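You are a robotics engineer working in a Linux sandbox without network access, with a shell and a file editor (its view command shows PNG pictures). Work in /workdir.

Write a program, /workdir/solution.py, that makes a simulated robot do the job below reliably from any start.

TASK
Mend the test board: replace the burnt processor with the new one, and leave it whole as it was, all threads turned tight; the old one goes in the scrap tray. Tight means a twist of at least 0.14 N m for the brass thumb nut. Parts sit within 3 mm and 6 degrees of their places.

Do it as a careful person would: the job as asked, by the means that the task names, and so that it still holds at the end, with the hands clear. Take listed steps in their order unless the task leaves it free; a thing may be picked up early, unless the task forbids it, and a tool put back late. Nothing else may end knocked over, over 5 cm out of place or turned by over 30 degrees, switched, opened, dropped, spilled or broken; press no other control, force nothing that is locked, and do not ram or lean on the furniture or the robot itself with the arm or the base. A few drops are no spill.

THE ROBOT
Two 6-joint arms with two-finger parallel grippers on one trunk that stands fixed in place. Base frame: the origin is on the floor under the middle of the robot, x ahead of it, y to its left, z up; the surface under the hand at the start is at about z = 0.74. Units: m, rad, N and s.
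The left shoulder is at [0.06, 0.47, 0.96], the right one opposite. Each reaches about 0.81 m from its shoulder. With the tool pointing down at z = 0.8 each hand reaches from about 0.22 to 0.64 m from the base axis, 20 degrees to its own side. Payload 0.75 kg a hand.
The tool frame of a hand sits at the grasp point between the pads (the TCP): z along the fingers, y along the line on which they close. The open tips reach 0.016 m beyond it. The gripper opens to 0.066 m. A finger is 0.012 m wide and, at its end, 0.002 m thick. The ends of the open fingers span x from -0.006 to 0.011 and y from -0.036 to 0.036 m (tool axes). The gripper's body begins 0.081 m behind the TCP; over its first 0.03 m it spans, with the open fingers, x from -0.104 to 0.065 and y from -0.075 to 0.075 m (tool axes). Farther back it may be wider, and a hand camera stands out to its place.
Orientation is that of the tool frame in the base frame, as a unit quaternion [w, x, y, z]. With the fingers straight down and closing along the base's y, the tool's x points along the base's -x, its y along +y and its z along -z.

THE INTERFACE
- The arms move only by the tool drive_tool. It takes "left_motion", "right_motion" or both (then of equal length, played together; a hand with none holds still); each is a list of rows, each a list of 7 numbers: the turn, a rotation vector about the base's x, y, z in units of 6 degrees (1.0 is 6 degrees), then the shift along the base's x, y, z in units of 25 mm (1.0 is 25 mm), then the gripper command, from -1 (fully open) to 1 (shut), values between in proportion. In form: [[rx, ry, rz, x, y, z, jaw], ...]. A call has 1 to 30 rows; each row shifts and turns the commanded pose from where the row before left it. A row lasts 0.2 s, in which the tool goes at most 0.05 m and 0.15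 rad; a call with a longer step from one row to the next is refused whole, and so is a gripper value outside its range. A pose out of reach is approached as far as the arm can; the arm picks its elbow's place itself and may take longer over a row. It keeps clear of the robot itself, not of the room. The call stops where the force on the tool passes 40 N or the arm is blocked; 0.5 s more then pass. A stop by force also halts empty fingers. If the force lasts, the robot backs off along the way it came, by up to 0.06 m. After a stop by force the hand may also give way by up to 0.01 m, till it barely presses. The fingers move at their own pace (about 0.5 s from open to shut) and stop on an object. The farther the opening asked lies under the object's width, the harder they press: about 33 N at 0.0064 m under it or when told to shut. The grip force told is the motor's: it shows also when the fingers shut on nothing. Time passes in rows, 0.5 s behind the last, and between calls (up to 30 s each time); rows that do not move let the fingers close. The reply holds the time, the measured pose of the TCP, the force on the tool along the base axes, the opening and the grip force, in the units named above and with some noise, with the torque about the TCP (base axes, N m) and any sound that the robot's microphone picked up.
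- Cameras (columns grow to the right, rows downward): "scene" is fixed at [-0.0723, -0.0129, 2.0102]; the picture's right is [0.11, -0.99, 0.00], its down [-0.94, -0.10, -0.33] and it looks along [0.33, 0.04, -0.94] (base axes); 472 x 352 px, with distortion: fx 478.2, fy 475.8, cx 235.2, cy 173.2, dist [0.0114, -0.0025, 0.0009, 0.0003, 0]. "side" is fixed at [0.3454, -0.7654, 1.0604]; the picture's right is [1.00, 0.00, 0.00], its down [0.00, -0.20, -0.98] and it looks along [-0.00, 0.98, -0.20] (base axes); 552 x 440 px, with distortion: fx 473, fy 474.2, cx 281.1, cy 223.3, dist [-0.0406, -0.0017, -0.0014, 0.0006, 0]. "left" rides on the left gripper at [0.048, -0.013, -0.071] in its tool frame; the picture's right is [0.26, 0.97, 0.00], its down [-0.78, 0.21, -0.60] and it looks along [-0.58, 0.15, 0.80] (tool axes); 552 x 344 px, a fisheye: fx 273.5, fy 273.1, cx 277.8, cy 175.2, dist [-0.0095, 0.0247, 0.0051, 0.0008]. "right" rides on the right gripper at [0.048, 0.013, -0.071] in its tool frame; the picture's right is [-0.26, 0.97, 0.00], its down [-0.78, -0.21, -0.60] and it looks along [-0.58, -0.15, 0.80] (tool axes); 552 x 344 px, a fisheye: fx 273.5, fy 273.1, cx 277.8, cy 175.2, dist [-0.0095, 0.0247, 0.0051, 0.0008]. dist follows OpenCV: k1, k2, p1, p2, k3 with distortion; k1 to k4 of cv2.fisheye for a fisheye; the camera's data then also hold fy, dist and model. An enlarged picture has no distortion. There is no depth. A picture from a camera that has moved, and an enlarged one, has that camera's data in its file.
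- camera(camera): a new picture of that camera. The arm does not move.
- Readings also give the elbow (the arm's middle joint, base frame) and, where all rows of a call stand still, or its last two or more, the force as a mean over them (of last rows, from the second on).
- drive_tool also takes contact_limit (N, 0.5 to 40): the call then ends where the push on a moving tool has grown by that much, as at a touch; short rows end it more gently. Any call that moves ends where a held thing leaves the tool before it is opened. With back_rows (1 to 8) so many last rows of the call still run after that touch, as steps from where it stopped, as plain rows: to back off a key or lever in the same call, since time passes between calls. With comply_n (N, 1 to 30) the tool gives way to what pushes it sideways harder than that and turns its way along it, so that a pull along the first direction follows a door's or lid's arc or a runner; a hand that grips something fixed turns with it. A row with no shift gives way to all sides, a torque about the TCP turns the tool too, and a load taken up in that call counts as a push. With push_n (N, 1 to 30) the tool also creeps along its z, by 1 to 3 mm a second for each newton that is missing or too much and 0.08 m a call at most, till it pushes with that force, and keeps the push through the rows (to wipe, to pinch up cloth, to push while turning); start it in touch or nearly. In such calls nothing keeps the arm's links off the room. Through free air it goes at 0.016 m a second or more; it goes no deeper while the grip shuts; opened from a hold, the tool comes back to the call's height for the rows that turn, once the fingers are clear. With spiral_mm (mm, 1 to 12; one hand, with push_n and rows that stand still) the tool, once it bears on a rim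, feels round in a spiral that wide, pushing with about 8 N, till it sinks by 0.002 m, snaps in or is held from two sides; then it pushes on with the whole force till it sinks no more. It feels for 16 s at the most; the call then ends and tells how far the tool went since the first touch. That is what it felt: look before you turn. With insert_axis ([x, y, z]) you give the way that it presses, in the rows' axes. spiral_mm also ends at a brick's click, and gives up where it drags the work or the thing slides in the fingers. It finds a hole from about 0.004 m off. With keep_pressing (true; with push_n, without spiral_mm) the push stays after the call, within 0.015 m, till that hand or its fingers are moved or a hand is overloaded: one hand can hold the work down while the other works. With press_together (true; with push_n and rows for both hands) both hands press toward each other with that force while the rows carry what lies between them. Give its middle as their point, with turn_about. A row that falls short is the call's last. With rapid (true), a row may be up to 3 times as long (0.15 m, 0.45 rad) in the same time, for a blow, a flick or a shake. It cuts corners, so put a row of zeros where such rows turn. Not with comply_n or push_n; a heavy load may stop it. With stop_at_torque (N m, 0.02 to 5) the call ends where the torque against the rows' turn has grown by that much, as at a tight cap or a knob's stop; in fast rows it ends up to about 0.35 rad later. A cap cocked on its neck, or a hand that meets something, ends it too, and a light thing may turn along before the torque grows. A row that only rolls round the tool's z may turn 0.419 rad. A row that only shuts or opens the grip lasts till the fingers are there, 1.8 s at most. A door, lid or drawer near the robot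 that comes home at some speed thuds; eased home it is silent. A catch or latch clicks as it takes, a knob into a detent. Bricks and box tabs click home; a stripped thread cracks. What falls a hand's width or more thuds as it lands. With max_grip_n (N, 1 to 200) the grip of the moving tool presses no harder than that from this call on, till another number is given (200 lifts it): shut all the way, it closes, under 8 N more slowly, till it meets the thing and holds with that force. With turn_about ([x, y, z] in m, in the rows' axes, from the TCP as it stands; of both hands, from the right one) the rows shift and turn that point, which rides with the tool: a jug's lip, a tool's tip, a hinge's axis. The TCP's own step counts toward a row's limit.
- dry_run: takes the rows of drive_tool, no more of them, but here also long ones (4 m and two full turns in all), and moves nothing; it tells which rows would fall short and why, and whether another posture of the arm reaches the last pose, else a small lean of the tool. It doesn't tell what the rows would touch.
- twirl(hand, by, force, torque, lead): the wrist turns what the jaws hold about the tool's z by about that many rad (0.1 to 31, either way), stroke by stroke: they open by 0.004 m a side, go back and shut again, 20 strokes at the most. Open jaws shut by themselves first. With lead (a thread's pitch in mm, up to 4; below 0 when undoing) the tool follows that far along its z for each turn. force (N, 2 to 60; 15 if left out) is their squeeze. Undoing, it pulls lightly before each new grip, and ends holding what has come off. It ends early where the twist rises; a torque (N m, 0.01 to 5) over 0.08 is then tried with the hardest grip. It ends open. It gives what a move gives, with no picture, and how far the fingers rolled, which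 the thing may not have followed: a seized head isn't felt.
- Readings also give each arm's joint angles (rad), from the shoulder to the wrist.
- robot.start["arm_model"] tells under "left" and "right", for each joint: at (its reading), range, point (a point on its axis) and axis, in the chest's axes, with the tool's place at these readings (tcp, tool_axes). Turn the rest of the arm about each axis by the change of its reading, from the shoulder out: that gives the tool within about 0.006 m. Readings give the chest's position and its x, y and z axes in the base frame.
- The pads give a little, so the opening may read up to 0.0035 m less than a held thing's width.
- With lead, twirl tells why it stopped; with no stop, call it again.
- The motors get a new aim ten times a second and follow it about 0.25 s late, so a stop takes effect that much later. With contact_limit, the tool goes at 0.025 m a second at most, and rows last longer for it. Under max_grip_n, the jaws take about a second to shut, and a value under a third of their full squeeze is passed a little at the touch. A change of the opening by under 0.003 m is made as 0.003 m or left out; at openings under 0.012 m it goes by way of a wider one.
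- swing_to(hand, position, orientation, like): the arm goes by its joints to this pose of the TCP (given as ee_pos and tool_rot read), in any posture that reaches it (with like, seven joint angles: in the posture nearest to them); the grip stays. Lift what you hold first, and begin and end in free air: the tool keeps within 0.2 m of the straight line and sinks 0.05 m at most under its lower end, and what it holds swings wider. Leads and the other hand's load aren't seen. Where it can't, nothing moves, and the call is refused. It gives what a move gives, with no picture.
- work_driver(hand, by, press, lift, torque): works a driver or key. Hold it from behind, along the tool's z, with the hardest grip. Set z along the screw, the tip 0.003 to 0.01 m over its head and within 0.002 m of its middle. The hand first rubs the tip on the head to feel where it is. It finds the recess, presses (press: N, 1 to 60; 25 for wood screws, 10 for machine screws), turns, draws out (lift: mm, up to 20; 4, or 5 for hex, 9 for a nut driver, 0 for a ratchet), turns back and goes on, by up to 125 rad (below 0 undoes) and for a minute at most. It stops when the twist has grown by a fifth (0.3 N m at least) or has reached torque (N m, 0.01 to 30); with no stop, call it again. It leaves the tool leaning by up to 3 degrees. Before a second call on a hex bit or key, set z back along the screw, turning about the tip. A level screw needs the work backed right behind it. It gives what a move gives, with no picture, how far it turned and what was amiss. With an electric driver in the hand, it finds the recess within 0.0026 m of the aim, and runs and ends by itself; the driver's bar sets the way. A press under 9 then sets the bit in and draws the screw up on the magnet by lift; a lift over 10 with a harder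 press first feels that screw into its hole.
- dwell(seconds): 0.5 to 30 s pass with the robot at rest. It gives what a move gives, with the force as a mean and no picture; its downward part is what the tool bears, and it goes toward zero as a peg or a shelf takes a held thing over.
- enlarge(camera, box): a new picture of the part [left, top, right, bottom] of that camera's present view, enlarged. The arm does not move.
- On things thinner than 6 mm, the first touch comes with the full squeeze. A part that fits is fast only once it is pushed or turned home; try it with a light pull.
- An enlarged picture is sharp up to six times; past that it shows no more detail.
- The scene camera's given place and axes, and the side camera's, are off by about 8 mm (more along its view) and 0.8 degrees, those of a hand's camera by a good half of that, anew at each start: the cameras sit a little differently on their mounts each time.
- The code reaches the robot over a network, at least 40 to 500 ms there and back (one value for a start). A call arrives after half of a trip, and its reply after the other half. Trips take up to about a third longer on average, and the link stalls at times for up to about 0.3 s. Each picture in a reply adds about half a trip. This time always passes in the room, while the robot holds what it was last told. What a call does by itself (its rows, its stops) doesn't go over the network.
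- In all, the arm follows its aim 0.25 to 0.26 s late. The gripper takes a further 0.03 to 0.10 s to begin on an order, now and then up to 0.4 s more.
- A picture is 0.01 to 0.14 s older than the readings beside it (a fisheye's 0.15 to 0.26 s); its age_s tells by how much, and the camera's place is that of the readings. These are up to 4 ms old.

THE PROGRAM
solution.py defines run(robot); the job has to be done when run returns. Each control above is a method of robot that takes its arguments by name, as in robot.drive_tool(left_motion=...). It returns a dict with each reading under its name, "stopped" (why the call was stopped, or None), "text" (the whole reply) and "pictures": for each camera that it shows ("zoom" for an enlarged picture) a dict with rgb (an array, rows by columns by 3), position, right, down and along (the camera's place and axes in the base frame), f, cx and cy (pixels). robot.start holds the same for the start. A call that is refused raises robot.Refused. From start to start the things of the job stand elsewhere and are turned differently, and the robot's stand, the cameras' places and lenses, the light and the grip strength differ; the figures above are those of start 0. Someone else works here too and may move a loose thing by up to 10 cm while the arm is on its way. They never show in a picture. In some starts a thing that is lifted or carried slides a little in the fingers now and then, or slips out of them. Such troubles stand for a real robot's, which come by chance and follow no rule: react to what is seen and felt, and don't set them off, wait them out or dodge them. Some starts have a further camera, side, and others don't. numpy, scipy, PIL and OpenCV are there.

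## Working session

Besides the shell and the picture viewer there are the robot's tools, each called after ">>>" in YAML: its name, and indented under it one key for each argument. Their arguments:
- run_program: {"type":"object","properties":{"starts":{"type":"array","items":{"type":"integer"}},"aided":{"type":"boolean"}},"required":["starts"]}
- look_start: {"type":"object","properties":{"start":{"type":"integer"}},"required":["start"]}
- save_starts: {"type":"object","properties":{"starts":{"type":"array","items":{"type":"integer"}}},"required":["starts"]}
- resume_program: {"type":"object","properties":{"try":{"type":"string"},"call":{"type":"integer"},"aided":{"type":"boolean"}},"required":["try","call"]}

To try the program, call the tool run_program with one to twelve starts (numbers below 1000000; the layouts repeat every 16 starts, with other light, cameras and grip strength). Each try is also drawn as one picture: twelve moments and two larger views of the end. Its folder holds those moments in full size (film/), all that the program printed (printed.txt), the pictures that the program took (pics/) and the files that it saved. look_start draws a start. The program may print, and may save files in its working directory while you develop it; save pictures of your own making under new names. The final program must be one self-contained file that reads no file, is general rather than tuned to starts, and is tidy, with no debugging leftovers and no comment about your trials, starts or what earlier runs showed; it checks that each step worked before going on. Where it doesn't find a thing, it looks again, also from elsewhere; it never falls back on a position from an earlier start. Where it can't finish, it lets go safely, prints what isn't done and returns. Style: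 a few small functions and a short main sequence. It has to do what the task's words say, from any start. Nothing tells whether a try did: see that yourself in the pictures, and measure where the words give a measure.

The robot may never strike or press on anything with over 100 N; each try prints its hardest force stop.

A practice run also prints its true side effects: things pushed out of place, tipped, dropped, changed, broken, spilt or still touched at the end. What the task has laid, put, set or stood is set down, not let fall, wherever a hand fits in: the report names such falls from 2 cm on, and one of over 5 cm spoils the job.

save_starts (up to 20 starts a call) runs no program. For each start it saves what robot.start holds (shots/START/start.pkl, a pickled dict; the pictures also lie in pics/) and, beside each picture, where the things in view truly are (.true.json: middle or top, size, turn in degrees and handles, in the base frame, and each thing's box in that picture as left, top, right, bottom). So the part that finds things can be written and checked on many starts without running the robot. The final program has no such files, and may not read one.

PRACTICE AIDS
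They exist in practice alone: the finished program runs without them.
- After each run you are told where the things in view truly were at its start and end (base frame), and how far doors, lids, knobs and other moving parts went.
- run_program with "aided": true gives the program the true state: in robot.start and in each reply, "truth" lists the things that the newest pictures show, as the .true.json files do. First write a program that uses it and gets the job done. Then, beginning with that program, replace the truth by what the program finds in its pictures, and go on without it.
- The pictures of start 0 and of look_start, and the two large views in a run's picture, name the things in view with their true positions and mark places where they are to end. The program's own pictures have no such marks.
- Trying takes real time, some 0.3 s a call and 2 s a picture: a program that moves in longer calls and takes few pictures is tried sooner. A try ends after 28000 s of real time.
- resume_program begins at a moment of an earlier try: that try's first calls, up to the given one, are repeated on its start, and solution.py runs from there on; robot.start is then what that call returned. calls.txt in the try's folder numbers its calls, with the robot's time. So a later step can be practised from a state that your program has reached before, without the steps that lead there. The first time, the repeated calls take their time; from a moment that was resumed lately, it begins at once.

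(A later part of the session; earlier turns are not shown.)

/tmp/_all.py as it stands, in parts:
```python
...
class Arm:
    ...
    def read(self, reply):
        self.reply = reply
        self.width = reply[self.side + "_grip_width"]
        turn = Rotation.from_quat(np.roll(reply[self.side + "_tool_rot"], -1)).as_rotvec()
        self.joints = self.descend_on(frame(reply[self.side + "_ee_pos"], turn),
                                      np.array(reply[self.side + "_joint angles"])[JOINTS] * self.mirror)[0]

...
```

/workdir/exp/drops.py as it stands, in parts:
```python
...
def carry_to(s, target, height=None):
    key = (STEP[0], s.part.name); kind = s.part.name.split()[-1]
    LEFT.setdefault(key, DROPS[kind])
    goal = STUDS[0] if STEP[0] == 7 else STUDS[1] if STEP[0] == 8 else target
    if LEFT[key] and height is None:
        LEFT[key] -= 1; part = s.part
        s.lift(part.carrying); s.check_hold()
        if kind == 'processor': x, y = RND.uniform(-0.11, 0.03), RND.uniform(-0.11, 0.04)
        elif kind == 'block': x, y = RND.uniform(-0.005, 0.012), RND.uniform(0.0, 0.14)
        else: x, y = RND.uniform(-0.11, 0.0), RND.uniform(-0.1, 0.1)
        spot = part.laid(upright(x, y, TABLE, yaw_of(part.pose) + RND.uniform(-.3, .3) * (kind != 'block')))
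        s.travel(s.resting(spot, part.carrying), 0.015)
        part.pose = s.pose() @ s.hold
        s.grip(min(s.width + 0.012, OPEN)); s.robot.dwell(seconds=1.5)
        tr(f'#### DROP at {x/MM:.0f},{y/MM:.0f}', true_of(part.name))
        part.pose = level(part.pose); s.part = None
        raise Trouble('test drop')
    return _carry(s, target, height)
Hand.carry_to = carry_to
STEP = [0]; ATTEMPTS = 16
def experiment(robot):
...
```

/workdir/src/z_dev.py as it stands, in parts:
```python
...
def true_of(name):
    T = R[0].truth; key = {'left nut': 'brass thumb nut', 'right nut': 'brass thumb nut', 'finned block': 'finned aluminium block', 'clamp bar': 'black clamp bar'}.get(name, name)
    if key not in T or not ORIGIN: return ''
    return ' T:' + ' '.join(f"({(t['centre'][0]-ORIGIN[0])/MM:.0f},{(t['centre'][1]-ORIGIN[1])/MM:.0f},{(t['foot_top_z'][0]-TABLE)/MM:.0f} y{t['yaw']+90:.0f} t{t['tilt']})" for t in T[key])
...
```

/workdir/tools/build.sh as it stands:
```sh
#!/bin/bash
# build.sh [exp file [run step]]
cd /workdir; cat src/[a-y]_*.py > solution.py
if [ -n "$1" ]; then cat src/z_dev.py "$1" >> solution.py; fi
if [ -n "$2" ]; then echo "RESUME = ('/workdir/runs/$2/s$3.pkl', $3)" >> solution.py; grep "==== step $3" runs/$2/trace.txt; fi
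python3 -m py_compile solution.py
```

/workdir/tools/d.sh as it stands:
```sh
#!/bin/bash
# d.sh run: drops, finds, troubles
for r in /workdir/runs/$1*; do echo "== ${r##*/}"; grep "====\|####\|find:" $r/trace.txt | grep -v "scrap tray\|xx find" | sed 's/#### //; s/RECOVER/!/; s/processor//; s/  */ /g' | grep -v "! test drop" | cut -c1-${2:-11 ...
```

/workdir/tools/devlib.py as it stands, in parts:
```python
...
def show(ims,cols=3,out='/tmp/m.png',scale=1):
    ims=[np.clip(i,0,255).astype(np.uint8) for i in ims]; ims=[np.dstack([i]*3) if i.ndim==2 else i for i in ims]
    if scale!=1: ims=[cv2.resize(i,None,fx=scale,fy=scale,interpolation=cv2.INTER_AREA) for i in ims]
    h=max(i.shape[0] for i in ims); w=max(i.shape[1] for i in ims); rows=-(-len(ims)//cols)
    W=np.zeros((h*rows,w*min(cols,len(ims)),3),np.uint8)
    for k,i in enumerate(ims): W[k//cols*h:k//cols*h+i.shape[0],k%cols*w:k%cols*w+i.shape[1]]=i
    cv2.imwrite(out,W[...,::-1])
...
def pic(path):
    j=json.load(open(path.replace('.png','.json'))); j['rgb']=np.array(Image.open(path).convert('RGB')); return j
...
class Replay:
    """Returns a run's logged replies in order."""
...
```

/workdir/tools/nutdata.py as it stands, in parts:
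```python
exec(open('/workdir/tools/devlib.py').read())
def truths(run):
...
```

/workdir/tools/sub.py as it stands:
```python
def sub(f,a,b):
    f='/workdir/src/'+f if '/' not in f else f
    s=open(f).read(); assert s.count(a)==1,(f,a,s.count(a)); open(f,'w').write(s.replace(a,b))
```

View /tmp/m.png

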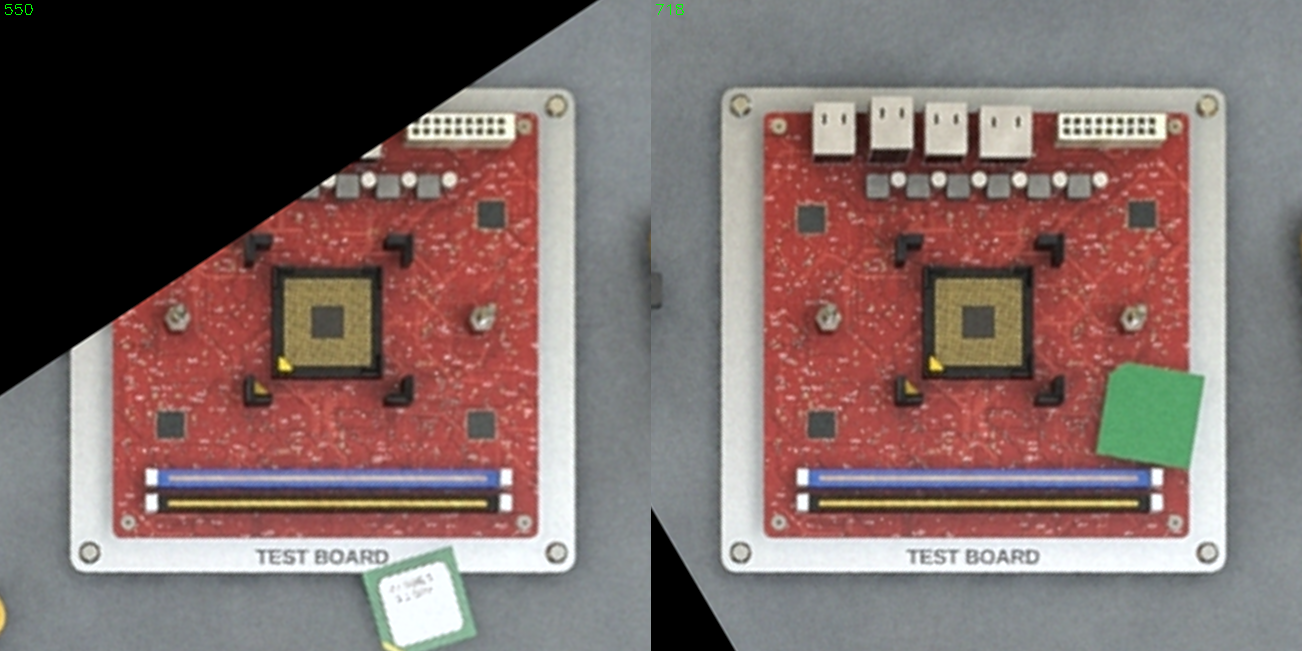

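```bash
cd /workdir && cat > exp/rain.py <<'E'
# drop a part over and over from the same resumed moment is not possible; so drop, photograph, try the normal recovery
E
rm exp/rain.py; sed -i "s/^DROPS = .*/DROPS = {'processor': 0, 'nut': 5, 'block': 0}/; s/^LAST = .*/LAST = 9/; s/ATTEMPTS = 16/ATTEMPTS = 14/" exp/drops.py && tools/build.sh exp/drops.py 046_start8 7
```

```text
 552 ==== step 7
```

>>> resume_program:
  try: "046_start8"
  call: 552
  aided: true

```text
start 8: the program ran to its end; ended at 1146 s after 433 calls; force stops 0; side effects: none; picture: runs/048_start8/film.png
truly, at the start (base frame, m): new processor middle [0.294, 0.01, 0.755], turned -100.0 degrees; finned aluminium block middle [0.412, 0.162, 0.78], turned -90.0 degrees; black clamp bar middle [0.412, 0.162, 0.773], turned -90.0 degrees; brass thumb nut middle [0.412, 0.222, 0.788], turned -90.0 degrees; brass thumb nut middle [0.412, 0.102, 0.788], turned -90.0 degrees; rig scrap top [0.437, -0.038, 0.744], turned -90.0 degrees; pink chip rest middle [0.294, 0.01, 0.746], turned -100.0 degrees; swab tube middle [0.315, 0.557, 0.781], turned -90.0 degrees; pink chip rest middle [0.262, 0.367, 0.746], turned -90.0 degrees; black blower middle [0.267, -0.215, 0.745], turned -98.0 degrees; scrap tray middle [0.437, -0.038, 0.751], turned -90.0 degrees; disk caddy middle [0.387, -0.213, 0.745], turned -87.0 degrees; green swab lid middle [0.315, 0.613, 0.748], turned -90.0 degrees; test board leaflet middle [0.69, 0.202, 0.873], turned -75.0 degrees; yellow dusting brush middle [0.315, 0.67, 0.785], turned -90.0 degrees; copper heat pipe middle [0.497, -0.308, 0.753], turned -90.0 degrees
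truly, at the end (base frame, m): new processor middle [0.412, 0.162, 0.761], turned -90.0 degrees; finned aluminium block middle [0.412, 0.162, 0.78], turned -90.0 degrees; black clamp bar middle [0.412, 0.161, 0.774], turned -90.0 degrees; brass thumb nut middle [0.412, 0.028, 0.751], turned -10.0 degrees; brass thumb nut middle [0.261, 0.269, 0.75], turned 73.0 degrees; burnt processor middle [0.425, -0.032, 0.746], turned -93.0 degrees; rig scrap top [0.427, -0.041, 0.744], turned -100.0 degrees; scrap tray middle [0.427, -0.041, 0.751], turned -100.0 degrees; pink chip rest middle [0.294, 0.01, 0.746], turned -100.0 degrees; disk caddy middle [0.387, -0.213, 0.745], turned -87.0 degrees; black blower middle [0.267, -0.215, 0.745], turned -98.0 degrees; copper heat pipe middle [0.497, -0.308, 0.753], turned -90.0 degrees; blue main board middle [0.327, -0.36, 0.748], turned -88.0 degrees; test board leaflet middle [0.69, 0.202, 0.873], turned -75.0 degrees; pink cooler rest middle [0.497, -0.31, 0.748], turned -90.0 degrees; left lid hinge middle [0.597, -0.345, 0.766], turned -95.0 degrees
FAILED at 7
```

```bash
cd /workdir && tools/d.sh 048 150 | sed 's/(-[0-9]*,1[0-9][0-9],0 y[-0-9]* t0)//' | head -60
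```

```text
== 048_start8
 552 ==== step 7
 556 find: left nut [-118. 138.7 0.9] y0.1 t0.0 T: (-151,107,0 y163 t0)
 557 find: left nut [-117.8 138.7 0.9] y0.1 t0.0 T: (-151,107,0 y163 t0)
 591 DROP at -28,-60 T:(4,-131,-5 y65 t90) 
 602 find: left nut [ -1.1 -142. 10.8] y94.2 t90.0 T:(4,-131,-5 y65 t90) 
 637 ! the left nut is not at its last place
 644 find: left nut [ -1.1 -142. 10.8] y94.2 t90.0 T:(4,-131,-5 y65 t90) 
 660 ! the left nut is not at its last place
 667 find: left nut [ -1.1 -141.7 10.8] y94.2 t90.0 T:(4,-131,-5 y65 t90) 
 679 ! the left nut is not as it should be
 686 find: left nut [ -1.1 -142. 10.8] y94.2 t90.0 T:(4,-131,-5 y65 t90) 
 715 ! something is in the way at the left nut
 727 find: left nut [ -2.7 -141.5 10.8] y85.4 t90.0 T:(4,-131,-5 y69 t90) 
 762 ! something is in the way at the left nut
 775 find: left nut [ -1.6 -141.2 10.8] y90.6 t90.0 T:(4,-130,-5 y72 t90) 
 802 ! something is in the way at the left nut
 814 find: left nut [ -1.3 -141.2 10.8] y92.1 t90.0 T:(4,-130,-5 y72 t90) 
 826 ! the left nut is not as it should be
 833 find: left nut [ -1.3 -141.2 10.8] y92.1 t90.0 T:(4,-130,-5 y72 t90) 
 845 ! the left nut is not as it should be
 852 find: left nut [ -1.3 -141.2 10.8] y92.1 t90.0 T:(4,-130,-5 y72 t90) 
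 864 ! the left nut is not as it should be
 871 find: left nut [ -1.3 -141.2 10.8] y92.1 t90.0 T:(4,-130,-5 y72 t90) 
 911 ! the fingers missed the left nut
 923 find: left nut [ 1.2 -142.4 10.8] y111.8 t90.0 T:(0,-134,-4 y80 t90) 
 939 ! the left nut is not at its last place
 946 find: left nut [ -1.5 -119.4 10.8] y-98.2 t90.0 T:(0,-134,-4 y80 t90) 
 962 ! the left nut is not at its last place
 969 find: left nut [ -1.5 -119.4 10.8] y-98.2 t90.0 T:(0,-134,-4 y80 t90) 
 985 ! the left nut is not at its last place
```

```bash
cd /workdir && cat > tools/pics.py <<'E'
import sys
exec(open('/workdir/tools/devlib.py').read())
run=sys.argv[1]; r=Replay(run,0); ims=[]
for n in map(int,sys.argv[2:]):
    k=min(r.files,key=lambda m:abs(m-n)); im=pic(r.files[k])['rgb']; im=cv2.resize(im,None,fx=400/max(im.shape),fy=400/max(im.shape),interpolation=cv2.INTER_AREA); cv2.putText(im,str(k),(3,14),0,.5,(0,255,0)); ims.append(im)
show(ims,4)
E
python3 tools/pics.py 048_start8 602 627 632 637 679 702 708 901
```

```text
(no output)
```

View /tmp/m.png

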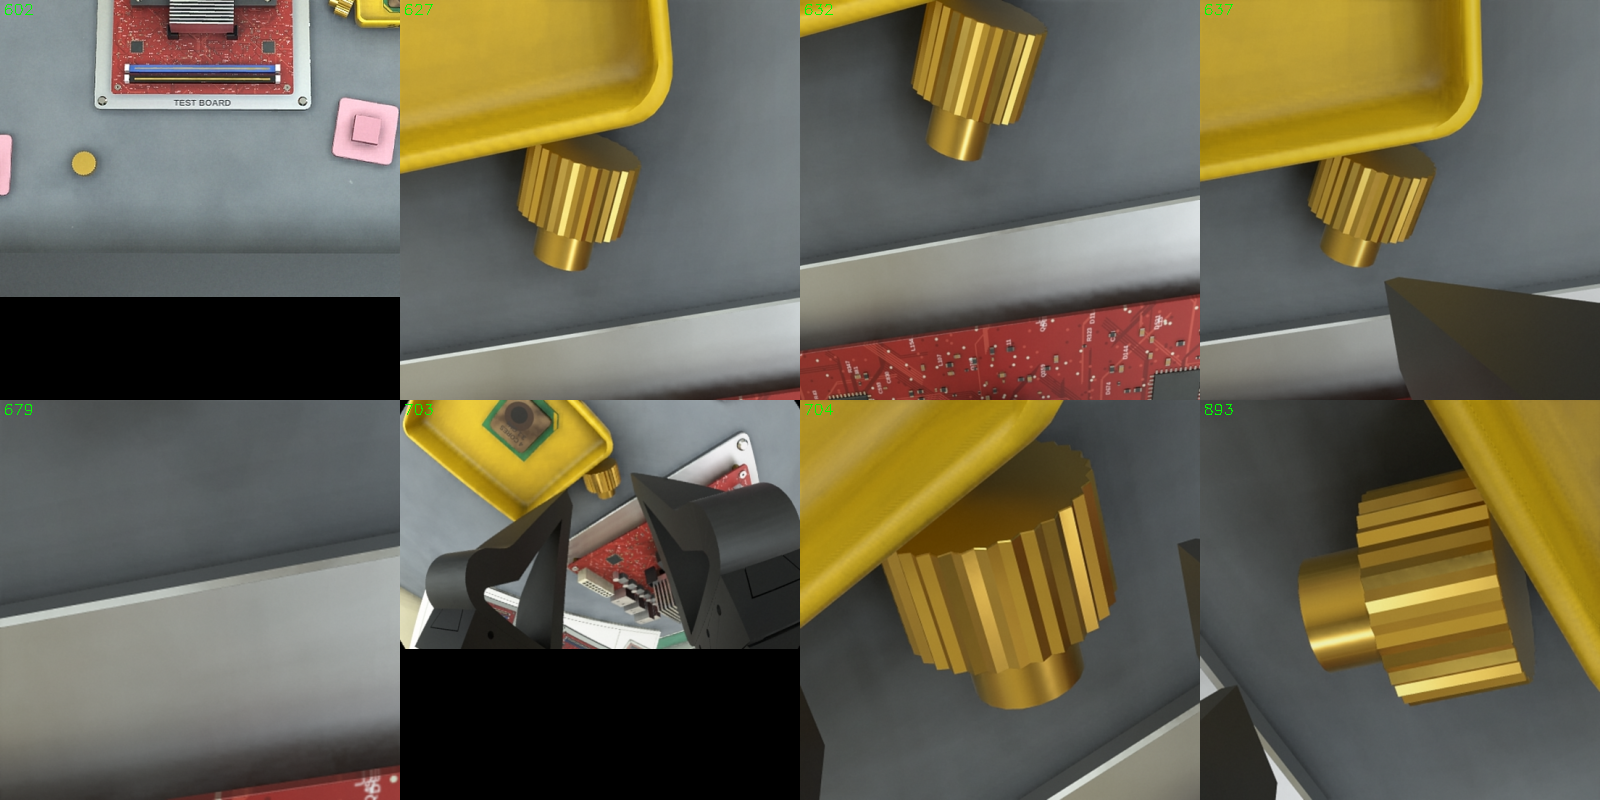

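```bash
cd /workdir && sed -i "s/^DROPS = .*/DROPS = {'processor': 0, 'nut': 0, 'block': 5}/; s/^LAST = .*/LAST = 7/; s/ATTEMPTS = 14/ATTEMPTS = 10/" exp/drops.py && python3 - <<'E'
exec(open('/workdir/tools/sub.py').read())
sub('/workdir/exp/drops.py',"true_of(part.name))","true_of(part.name), true_of('clamp bar') if kind == 'block' else '')")
E
tools/build.sh exp/drops.py 046_start8 6
```

```text
 483 ==== step 6
```

>>> resume_program:
  try: "046_start8"
  call: 483
  aided: true

```text
start 8: the program ran to its end; ended at 899 s after 258 calls; force stops 0; side effects: none; picture: runs/049_start8/film.png
truly, at the start (base frame, m): new processor middle [0.294, 0.01, 0.755], turned -100.0 degrees; finned aluminium block middle [0.412, 0.162, 0.78], turned -90.0 degrees; black clamp bar middle [0.412, 0.162, 0.773], turned -90.0 degrees; brass thumb nut middle [0.412, 0.222, 0.788], turned -90.0 degrees; brass thumb nut middle [0.412, 0.102, 0.788], turned -90.0 degrees; rig scrap top [0.437, -0.038, 0.744], turned -90.0 degrees; pink chip rest middle [0.294, 0.01, 0.746], turned -100.0 degrees; swab tube middle [0.315, 0.557, 0.781], turned -90.0 degrees; pink chip rest middle [0.262, 0.367, 0.746], turned -90.0 degrees; black blower middle [0.267, -0.215, 0.745], turned -98.0 degrees; scrap tray middle [0.437, -0.038, 0.751], turned -90.0 degrees; disk caddy middle [0.387, -0.213, 0.745], turned -87.0 degrees; green swab lid middle [0.315, 0.613, 0.748], turned -90.0 degrees; test board leaflet middle [0.69, 0.202, 0.873], turned -75.0 degrees; yellow dusting brush middle [0.315, 0.67, 0.785], turned -90.0 degrees; copper heat pipe middle [0.497, -0.308, 0.753], turned -90.0 degrees
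truly, at the end (base frame, m): new processor middle [0.412, 0.162, 0.761], turned -90.0 degrees; finned aluminium block middle [0.406, 0.162, 0.782], turned -103.0 degrees; black clamp bar middle [0.421, 0.296, 0.752], turned -98.0 degrees; brass thumb nut middle [0.293, 0.3, 0.75], turned 57.0 degrees; brass thumb nut middle [0.261, 0.269, 0.75], turned 73.0 degrees; burnt processor middle [0.428, -0.029, 0.746], turned -90.0 degrees; rig scrap top [0.436, -0.038, 0.744], turned -90.0 degrees; scrap tray middle [0.436, -0.038, 0.751], turned -90.0 degrees; pink chip rest middle [0.294, 0.01, 0.746], turned -100.0 degrees; test board leaflet middle [0.69, 0.202, 0.873], turned -75.0 degrees; pink chip rest middle [0.262, 0.367, 0.746], turned -90.0 degrees; blue main board middle [0.327, -0.36, 0.748], turned -88.0 degrees; disk caddy middle [0.387, -0.213, 0.745], turned -87.0 degrees; black blower middle [0.267, -0.215, 0.745], turned -98.0 degrees; pink cooler rest middle [0.497, -0.31, 0.748], turned -90.0 degrees; right lid hinge middle [0.597, -0.415, 0.766], turned -85.0 degrees
FAILED at 6
```

```bash
cd /workdir && tools/d.sh 049 150 | head -40
```

```text
== 049_start8
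 483 ==== step 6
 487 find: finned block [ 0.2 193.8 0. ] y-0.5 t0.0 T:(0,194,0 y0 t0)
 529 DROP at -4,96 T:(-5,103,0 y-12 t17) T:(-6,99,0 y-11 t15)
 537 find: finned block [ -2.1 110.6 0. ] y-6.6 t0.0 T:(-5,103,0 y-12 t17)
 584 DROP at -4,20 T:(-6,0,21 y-13 t7) T:(9,134,0 y-8 t7)
 592 find: finned block [ 1.9 -2.2 0. ] y-15.2 t0.0 T:(-6,0,21 y-13 t7)
 608 ! the finned block is not at its last place
 611 find: finned block [ 1.9 -2.2 0. ] y-15.2 t0.0 T:(-6,0,21 y-13 t7)
 627 ! the finned block is not at its last place
 630 find: finned block [ 1.9 -2.2 0. ] y-15.2 t0.0 T:(-6,0,21 y-13 t7)
 646 ! the finned block is not at its last place
 649 find: finned block [ 1.9 -2.2 0. ] y-15.2 t0.0 T:(-6,0,21 y-13 t7)
 665 ! the finned block is not at its last place
 668 find: finned block [ 1.9 -2.2 0. ] y-15.2 t0.0 T:(-6,0,21 y-13 t7)
 684 ! the finned block is not at its last place
 687 find: finned block [ 1.9 -2.2 0. ] y-15.2 t0.0 T:(-6,0,21 y-13 t7)
 703 ! the finned block is not at its last place
 706 find: finned block [ 1.9 -2.2 0. ] y-15.2 t0.0 T:(-6,0,21 y-13 t7)
 722 ! the finned block is not at its last place
 725 find: finned block [ 1.9 -2.2 0. ] y-15.2 t0.0 T:(-6,0,21 y-13 t7)
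 741 ! the finned block is not at its last place
```

```bash
cd /workdir && wc -l src/*.py && cat src/a_base.py src/b_view.py
```

```text
  122 src/a_base.py
  234 src/b_view.py
  323 src/c_arm.py
  251 src/d_parts.py
  249 src/e_hand.py
  291 src/f_job.py
  106 src/z_dev.py
 1576 total
"""Replace the burnt processor of the test board.

All places are given in the board's frame: the origin lies under the middle of the socket,
x runs from the memory slots to the ports, y along the clamp bar, and z is the base's height.
The hand cameras track the print on the circuit board, which tells where the hands truly are.
"""
from copy import copy
from itertools import cycle

import cv2
import numpy as np
from numpy.linalg import inv, norm
from scipy.ndimage import map_coordinates
from scipy.optimize import least_squares
from scipy.spatial.transform import Rotation

MM = 0.001
DEG = np.pi / 180
TABLE = 0.740
PCB = 0.754
PCB_SIDE = 0.170
TIP = 0.016
OPEN = 0.066
STROKE = 2.9
PLATFORM_FRONT, PLATFORM_TOP, COLUMN = 0.172, 0.832, 0.085


class Trouble(Exception):
    """A step that did not work."""


# ---------------------------------------------------------------- geometry

def frame(place=(0, 0, 0), turn=(0, 0, 0)):
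    pose = np.eye(4)
    pose[:3, :3] = cv2.Rodrigues(np.array(turn, float))[0]
    pose[:3, 3] = place
    return pose


def frame_of_axes(place, axes):
    return frame(place, Rotation.from_matrix(np.transpose(axes)).as_rotvec())


def upright(x, y, z, yaw=0.0):
    return frame((x, y, z), (0, 0, yaw))


def downward(x, y, z, yaw=0.0):
    """The tool with its fingers straight down; at yaw 0 they close along y."""
    return upright(x, y, z, yaw) @ np.diag([-1.0, 1, -1, 1])


def nudged(pose, shift=(0, 0, 0), turn=(0, 0, 0)):
    """The pose shifted, and turned about its own origin, along the fixed axes."""
    moved = frame(turn=turn) @ pose
    moved[:3, 3] = pose[:3, 3] + shift
    return moved


def raised(pose, height):
    return nudged(pose, (0, 0, height))


def at_height(pose, height):
    return raised(pose, height - pose[2, 3])


def apart(one, other):
    """How far two poses lie apart, seen from above."""
    return norm(one[:2, 3] - other[:2, 3])


def tilt_of(pose):
    return np.arccos(np.clip(pose[2, 2], -1, 1))


def gap(goal, pose):
    """The turn and the shift that lead from pose to goal."""
    turn = Rotation.from_matrix(goal[:3, :3] @ pose[:3, :3].T).as_rotvec()
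    return np.r_[turn, goal[:3, 3] - pose[:3, 3]]


def carry(pose, points):
    return np.asarray(points) @ pose[:3, :3].T + pose[:3, 3]


def yaw_of(pose):
    return np.arctan2(-pose[0, 1], pose[1, 1])


def wrapped(angle, period=2 * np.pi):
    return (angle + period / 2) % period - period / 2


def cuboid(length, width, low, high):
    return np.array([[x * length / 2, y * width / 2, z]
                     for z in (high, low) for x, y in ((1, 1), (-1, 1), (-1, -1), (1, -1))])


def cylinder(radius, low, high):
    angles = np.arange(24) * 15 * DEG
    return np.array([[radius * np.cos(a), radius * np.sin(a), z] for z in (high, low) for a in angles])


def finger(width, side, length=0.02):
    """The corners of the end of a finger in the tool frame."""
    tip = np.array([[x, y, 16] for x in (-1.5, 8.5) for y in (0, 1.6)]) * MM
    back = np.array([[x, y, -4] for x in (-8.5, 12.4) for y in (1.9, 10.6)]) * MM
    return (np.r_[tip, tip + (back - tip) * length / 0.02] + (0, width / 2, 0)) * (1, side, 1)


def gripper(width):
    """Points on the outer edges of the gripper in the tool frame: fingers, rail, motor, camera and its box."""
    half = width / 2 / MM
    edges = [[(x, half + 2, 16), (4 * x, half + 27, -55), (3 * x, 76, -80), (3 * x, 76, -100), (4 * x, 30, -200)]
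             for x in (-7, 7)] + [[(50, 25, -70), (66, 25, -85), (25, 25, -105)],
                                  [(-60, 20, -118), (-97, 20, -98), (-110, 20, -120)]]
    points = np.concatenate([np.linspace(a, b, 6) for edge in edges for a, b in zip(edge, edge[1:])])
    return np.r_[points, points * (1, -1, 1)] * MM


# ---------------------------------------------------------------- pictures

class View:
    """A picture with its lens and its camera's pose."""

    def __init__(self, picture, gain=1.0):
        self.rgb = (picture["rgb"] * gain).astype(np.float32)
        self.focus = np.array([picture["f"], picture.get("fy", picture["f"])])
        self.centre = np.array([picture["cx"], picture["cy"]])
        self.model = picture.get("model")
        self.dist = picture.get("dist")
        self.pose = frame_of_axes(picture["position"], [picture[a] for a in ("right", "down", "along")])

    def project(self, points, pose=None):
        pose = self.pose if pose is None else pose
        local = (np.asarray(points) - pose[:3, 3]) @ pose[:3, :3]
        k = self.dist
        if self.model == "fisheye":
            radius = norm(local[..., :2], axis=-1, keepdims=True) + 1e-12
            angle = np.arctan2(radius, local[..., 2:])
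            flat = local[..., :2] / radius * angle * np.polyval([k[3], k[2], k[1], k[0], 1], angle ** 2)
        else:
            flat = local[..., :2] / np.maximum(local[..., 2:], 1e-4)
            if self.model:
                flat = flat * np.polyval([k[1], k[0], 1], (flat ** 2).sum(-1, keepdims=True))
        return flat * self.focus + self.centre

    def scaled(self, factor):
        view = copy(self)
        view.rgb = cv2.resize(self.rgb, None, fx=factor, fy=factor, interpolation=cv2.INTER_AREA)
        view.focus, view.centre = self.focus * factor, (self.centre + 0.5) * factor - 0.5
        return view

    def box_round(self, points):
        pixels = self.project(points)
        size = self.rgb.shape[1::-1]
        low = np.clip(pixels.min(0), 0, np.subtract(size, 40))
        return [int(v) for v in (*low, *np.clip(pixels.max(0), low + 40, size))]

    def silhouette(self, bodies):
        """The pixels that convex bodies cover."""
        mask = np.zeros(self.rgb.shape[:2], np.uint8)
        for corners in bodies:
            cv2.fillConvexPoly(mask, cv2.convexHull(np.rint(self.project(corners)).clip(-3000, 3000).astype(np.int32)), 1)
        return mask

    def flatten(self, grid):
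        """The picture as it would lie on a grid of places; black where it shows nothing."""
        pixels = np.clip(self.project(grid), -9, 9999).astype(np.float32)
        return cv2.remap(self.rgb, pixels, None, cv2.INTER_CUBIC)

    def balance(self):
        """The gains that take the colour cast out, by the grey mat round the board."""
        places = grid(upright(0, 0, TABLE), 0.125, 2 * MM)
        colours = self.flatten(places)
        grey = np.median(colours[(abs(places[..., :2]).max(-1) > 0.1) & colours.any(-1)], 0)
        return grey[1] / grey * (0.96, 1, 1.02)


def grid(pose, half, step):
    """Square-spaced places on the xy plane of a pose; rows run along x."""
    along = np.arange(-round(half / step), round(half / step) + 1) * step
    return carry(pose, np.stack(np.broadcast_arrays(along[:, None], along[None, :], 0.0), -1))


def blurred(image, sigma):
    return cv2.GaussianBlur(image.astype(np.float32), (0, 0), sigma)


def redness(rgb):
    return rgb[..., 0] - (rgb[..., 1] + rgb[..., 2]) / 2


def is_red(rgb):
    red, green, blue = np.moveaxis(rgb + 4, -1, 0)
    return (red > 1.25 * green) & (red > 1.15 * blue) & (green < 1.35 * blue)


def blobs(mask, places, bridge=1):
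    """The smallest rectangles round the patches of a mask: (pose, length, width, fill)."""
    step = norm(places[1, 0] - places[0, 0])
    mask = cv2.morphologyEx(mask.astype(np.uint8), cv2.MORPH_CLOSE, np.ones((bridge, bridge)))
    found = []
    for contour in cv2.findContours(mask, cv2.RETR_EXTERNAL, cv2.CHAIN_APPROX_SIMPLE)[0]:
        corners = places[contour[:, 0, 1], contour[:, 0, 0]]
        (x, y), sides, angle = cv2.minAreaRect(corners[:, :2].astype(np.float32))
        if min(sides) > 2 * step:
            yaw = wrapped((angle + 90 * (sides[1] > sides[0])) * DEG, np.pi)
            fill = cv2.contourArea(cv2.convexHull(contour)) * step ** 2 / np.prod(sides)
            found.append((upright(x, y, corners[0, 2], yaw), max(sides) + step, min(sides) + step, fill))
    return found


def trace(score, corners, reach):
    """Points on the hull of corners, with the nearby places where the score falls most steeply."""
    hull = cv2.convexHull(corners.astype(np.float32), returnPoints=False)[:, 0]
    first, second = hull, np.roll(hull, -1)
    lengths = norm(corners[second] - corners[first], axis=1)
    spots = np.linspace(0, lengths.sum(), 200, endpoint=False) + 0.5
    edge = np.minimum(np.searchsorted(np.cumsum(lengths), spots), len(hull) - 1)
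    share = (1 - (np.cumsum(lengths)[edge] - spots) / lengths[edge])[:, None]
    mix = np.eye(len(corners))[first[edge]] * (1 - share) + np.eye(len(corners))[second[edge]] * share
    normals = (corners[second] - corners[first])[edge, ::-1] * (1, -1) / lengths[edge, None]
    steps = np.arange(-reach - 1, reach + 1.1, 0.5)
    probes = (mix @ corners)[:, None] + steps[None, :, None] * normals[:, None]
    profile = map_coordinates(score, [probes[..., 1], probes[..., 0]], order=1, cval=np.nan)
    fall = np.nan_to_num(profile[:, :-2] - profile[:, 2:])
    best = (fall * (1 - 0.5 * (steps[1:-1] / (reach + 1)) ** 2))[:, 1:-1].argmax(1) + 1
    before, peak, after = (fall[np.arange(len(best)), best + d] for d in (-1, 0, 1))
    offset = steps[best + 1] + np.clip((after - before) / (4 * (2 * peak - before - after) + 1e-6), -0.5, 0.5)
    seen = np.isfinite(profile[:, len(steps) // 2])
    sharp = seen & (peak > max(1.0, 0.2 * np.percentile(peak[seen], 70) if seen.any() else 0))
    return mix[sharp], normals[sharp], ((mix @ corners) * normals).sum(1)[sharp] + offset[sharp], seen.sum()


def fit_outlines(scores, shapes, spread, reaches):
    """Fit convex outlines to the edges of score pictures.

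    shapes(x) gives the corners in each picture; spread is how far x may lie from zero.
    Returns x and the share of the visible outline that lies on an edge.
    """
    x = np.zeros(len(spread))

    def misses(x):
        return np.concatenate([((mix @ corners) * normals).sum(1) - found
                               for corners, (mix, normals, found, _) in zip(shapes(x * spread), traces)])

    for reach in reaches:
        traces = [trace(score, corners, reach) for score, corners in zip(scores, shapes(x * spread))]
        soft = max(reach / 4, 0.7)
        x = least_squares(lambda x: np.r_[softened(misses(x), soft), 3 * soft * x], x, max_nfev=12).x
    return x * spread, (abs(misses(x)) < 1.5).sum() / max(sum(t[3] for t in traces), 60)


def softened(misses, scale):
    """Residuals whose squares grow only slowly beyond scale."""
    return np.sign(misses) * scale * np.sqrt(np.log1p((misses / scale) ** 2))


# ---------------------------------------------------------------- the board as a landmark

MAP_STEP = 0.4 * MM
MAP = grid(upright(0, 0, PCB), 0.12, MAP_STEP)
PATCH = 16


def print_of(flat):
    """The fine print of the circuit board in a flattened picture, and where it is seen."""
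    seen = cv2.morphologyEx(is_red(blurred(flat, 2.5)).astype(np.uint8), cv2.MORPH_CLOSE, np.ones((7, 7)))
    seen = cv2.erode(seen, np.ones((5, 5)))
    light = np.log(np.maximum(flat[..., 1] + 0.3 * flat[..., 0], 0) + 10)
    return np.clip(blurred(light, 1.0) - blurred(light, 3), -0.15, 0.15) * seen, seen


def match_print(view, known, reach):
    """Places on the board, and the pixels at which the view shows them."""
    fine, seen = print_of(view.flatten(MAP))
    known = np.pad(known, reach)
    pairs = []
    for row in range(PATCH, len(fine) - PATCH, PATCH):
        for col in range(PATCH, len(fine) - PATCH, PATCH):
            patch = np.s_[row - PATCH:row + PATCH + 1, col - PATCH:col + PATCH + 1]
            if seen[patch].mean() < 0.7:
                continue
            around = known[row - PATCH:row + PATCH + 1 + 2 * reach, col - PATCH:col + PATCH + 1 + 2 * reach]
            likeness = cv2.matchTemplate(around, fine[patch], cv2.TM_CCOEFF_NORMED)
            _, top, _, (j, i) = cv2.minMaxLoc(likeness)
            if top > 0.35 and 0 < min(i, j) and max(i, j) < 2 * reach:
                sides = np.array([likeness[i - 1:i + 2:2, j], likeness[i, j - 1:j + 2:2]])
                peak = (i, j) + (sides[:, 1] - sides[:, 0]) / (4 * top - 2 * sides.sum(1) + 1e-9)
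                pairs.append([row, col, *(peak - reach + (row, col))])
    if len(pairs) < 12:
        return None
    pairs = np.array(pairs)
    agree = cv2.findHomography(pairs[:, :2], pairs[:, 2:], cv2.RANSAC, 1 + reach / 60, maxIters=8000)[1]
    if agree is None or agree.sum() < 12:
        return None
    shown, true = (MAP[0, 0] + np.c_[p, np.zeros(len(p))] * MAP_STEP
                   for p in np.hsplit(pairs[agree[:, 0] > 0], 2))
    return true, view.project(shown)


class Bench:
    """The fixed camera, tied to the board, and the map of the board's print."""

    def __init__(self, robot):
        self.robot = robot
        self.base = self.shift = np.eye(4)
        self.overview = self.known = self.gain = None

    def map_board(self):
        self.overview = View(self.robot.camera(camera="scene")["pictures"]["scene"])
        self.base = self.shift = inv(self.outline_board())
        self.overview.pose = self.shift @ self.overview.pose
        self.gain = self.overview.balance()
        self.align()
        quarters = [self.zoom(carry(upright(x, y, PCB), cuboid(0.1, 0.1, 0, 0)))
                    for x in (-0.042, 0.042) for y in (-0.042, 0.042)]
        prints, seen = zip(*(print_of(view.flatten(MAP)) for view in quarters))
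        self.known = (sum(prints) / np.maximum(sum(seen), 1)).astype(np.float32)

    def zoom(self, points):
        reply = self.robot.enlarge(camera="scene", box=self.overview.box_round(points))
        view = View(reply["pictures"]["zoom"], self.gain)
        view.pose = self.shift @ view.pose
        return view

    def outline_board(self):
        places = grid(upright(0.45, 0, PCB), 0.6, 2.5 * MM)
        reds = blobs(is_red(self.overview.flatten(places)), places, bridge=7)
        squares = [(abs(length - PCB_SIDE) + abs(width - PCB_SIDE) + 0.03 * (1 - fill), pose)
                   for pose, length, width, fill in reds]
        miss, pose = min(squares, key=lambda s: s[0], default=(1, None))
        if miss > 0.04:
            raise Trouble("the test board is not in sight")
        return upright(pose[0, 3], pose[1, 3], 0, wrapped(yaw_of(pose), np.pi / 2))

    def align(self):
        """Correct the camera's pose so that the circuit board's outline fits."""
        slab = cuboid(PCB_SIDE, PCB_SIDE, -1.6 * MM, 0)
        view = self.zoom(carry(upright(0, 0, PCB), slab * 1.12))

        def lying(x):
            return frame(x[:3] + (0, 0, PCB), x[3:])

        x, match = fit_outlines([blurred(redness(view.rgb), 0.8)], lambda x: [view.project(carry(lying(x), slab))],
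                                np.array([0.01, 0.01, 0.02, 0.01, 0.01, 0.05]), (10, 5, 3, 2))
        if match < 0.6:
            raise Trouble("the outline of the test board is hidden")
        correction = upright(0, 0, PCB) @ inv(lying(x))
        self.shift = correction @ self.shift
        self.overview.pose = correction @ self.overview.pose
```

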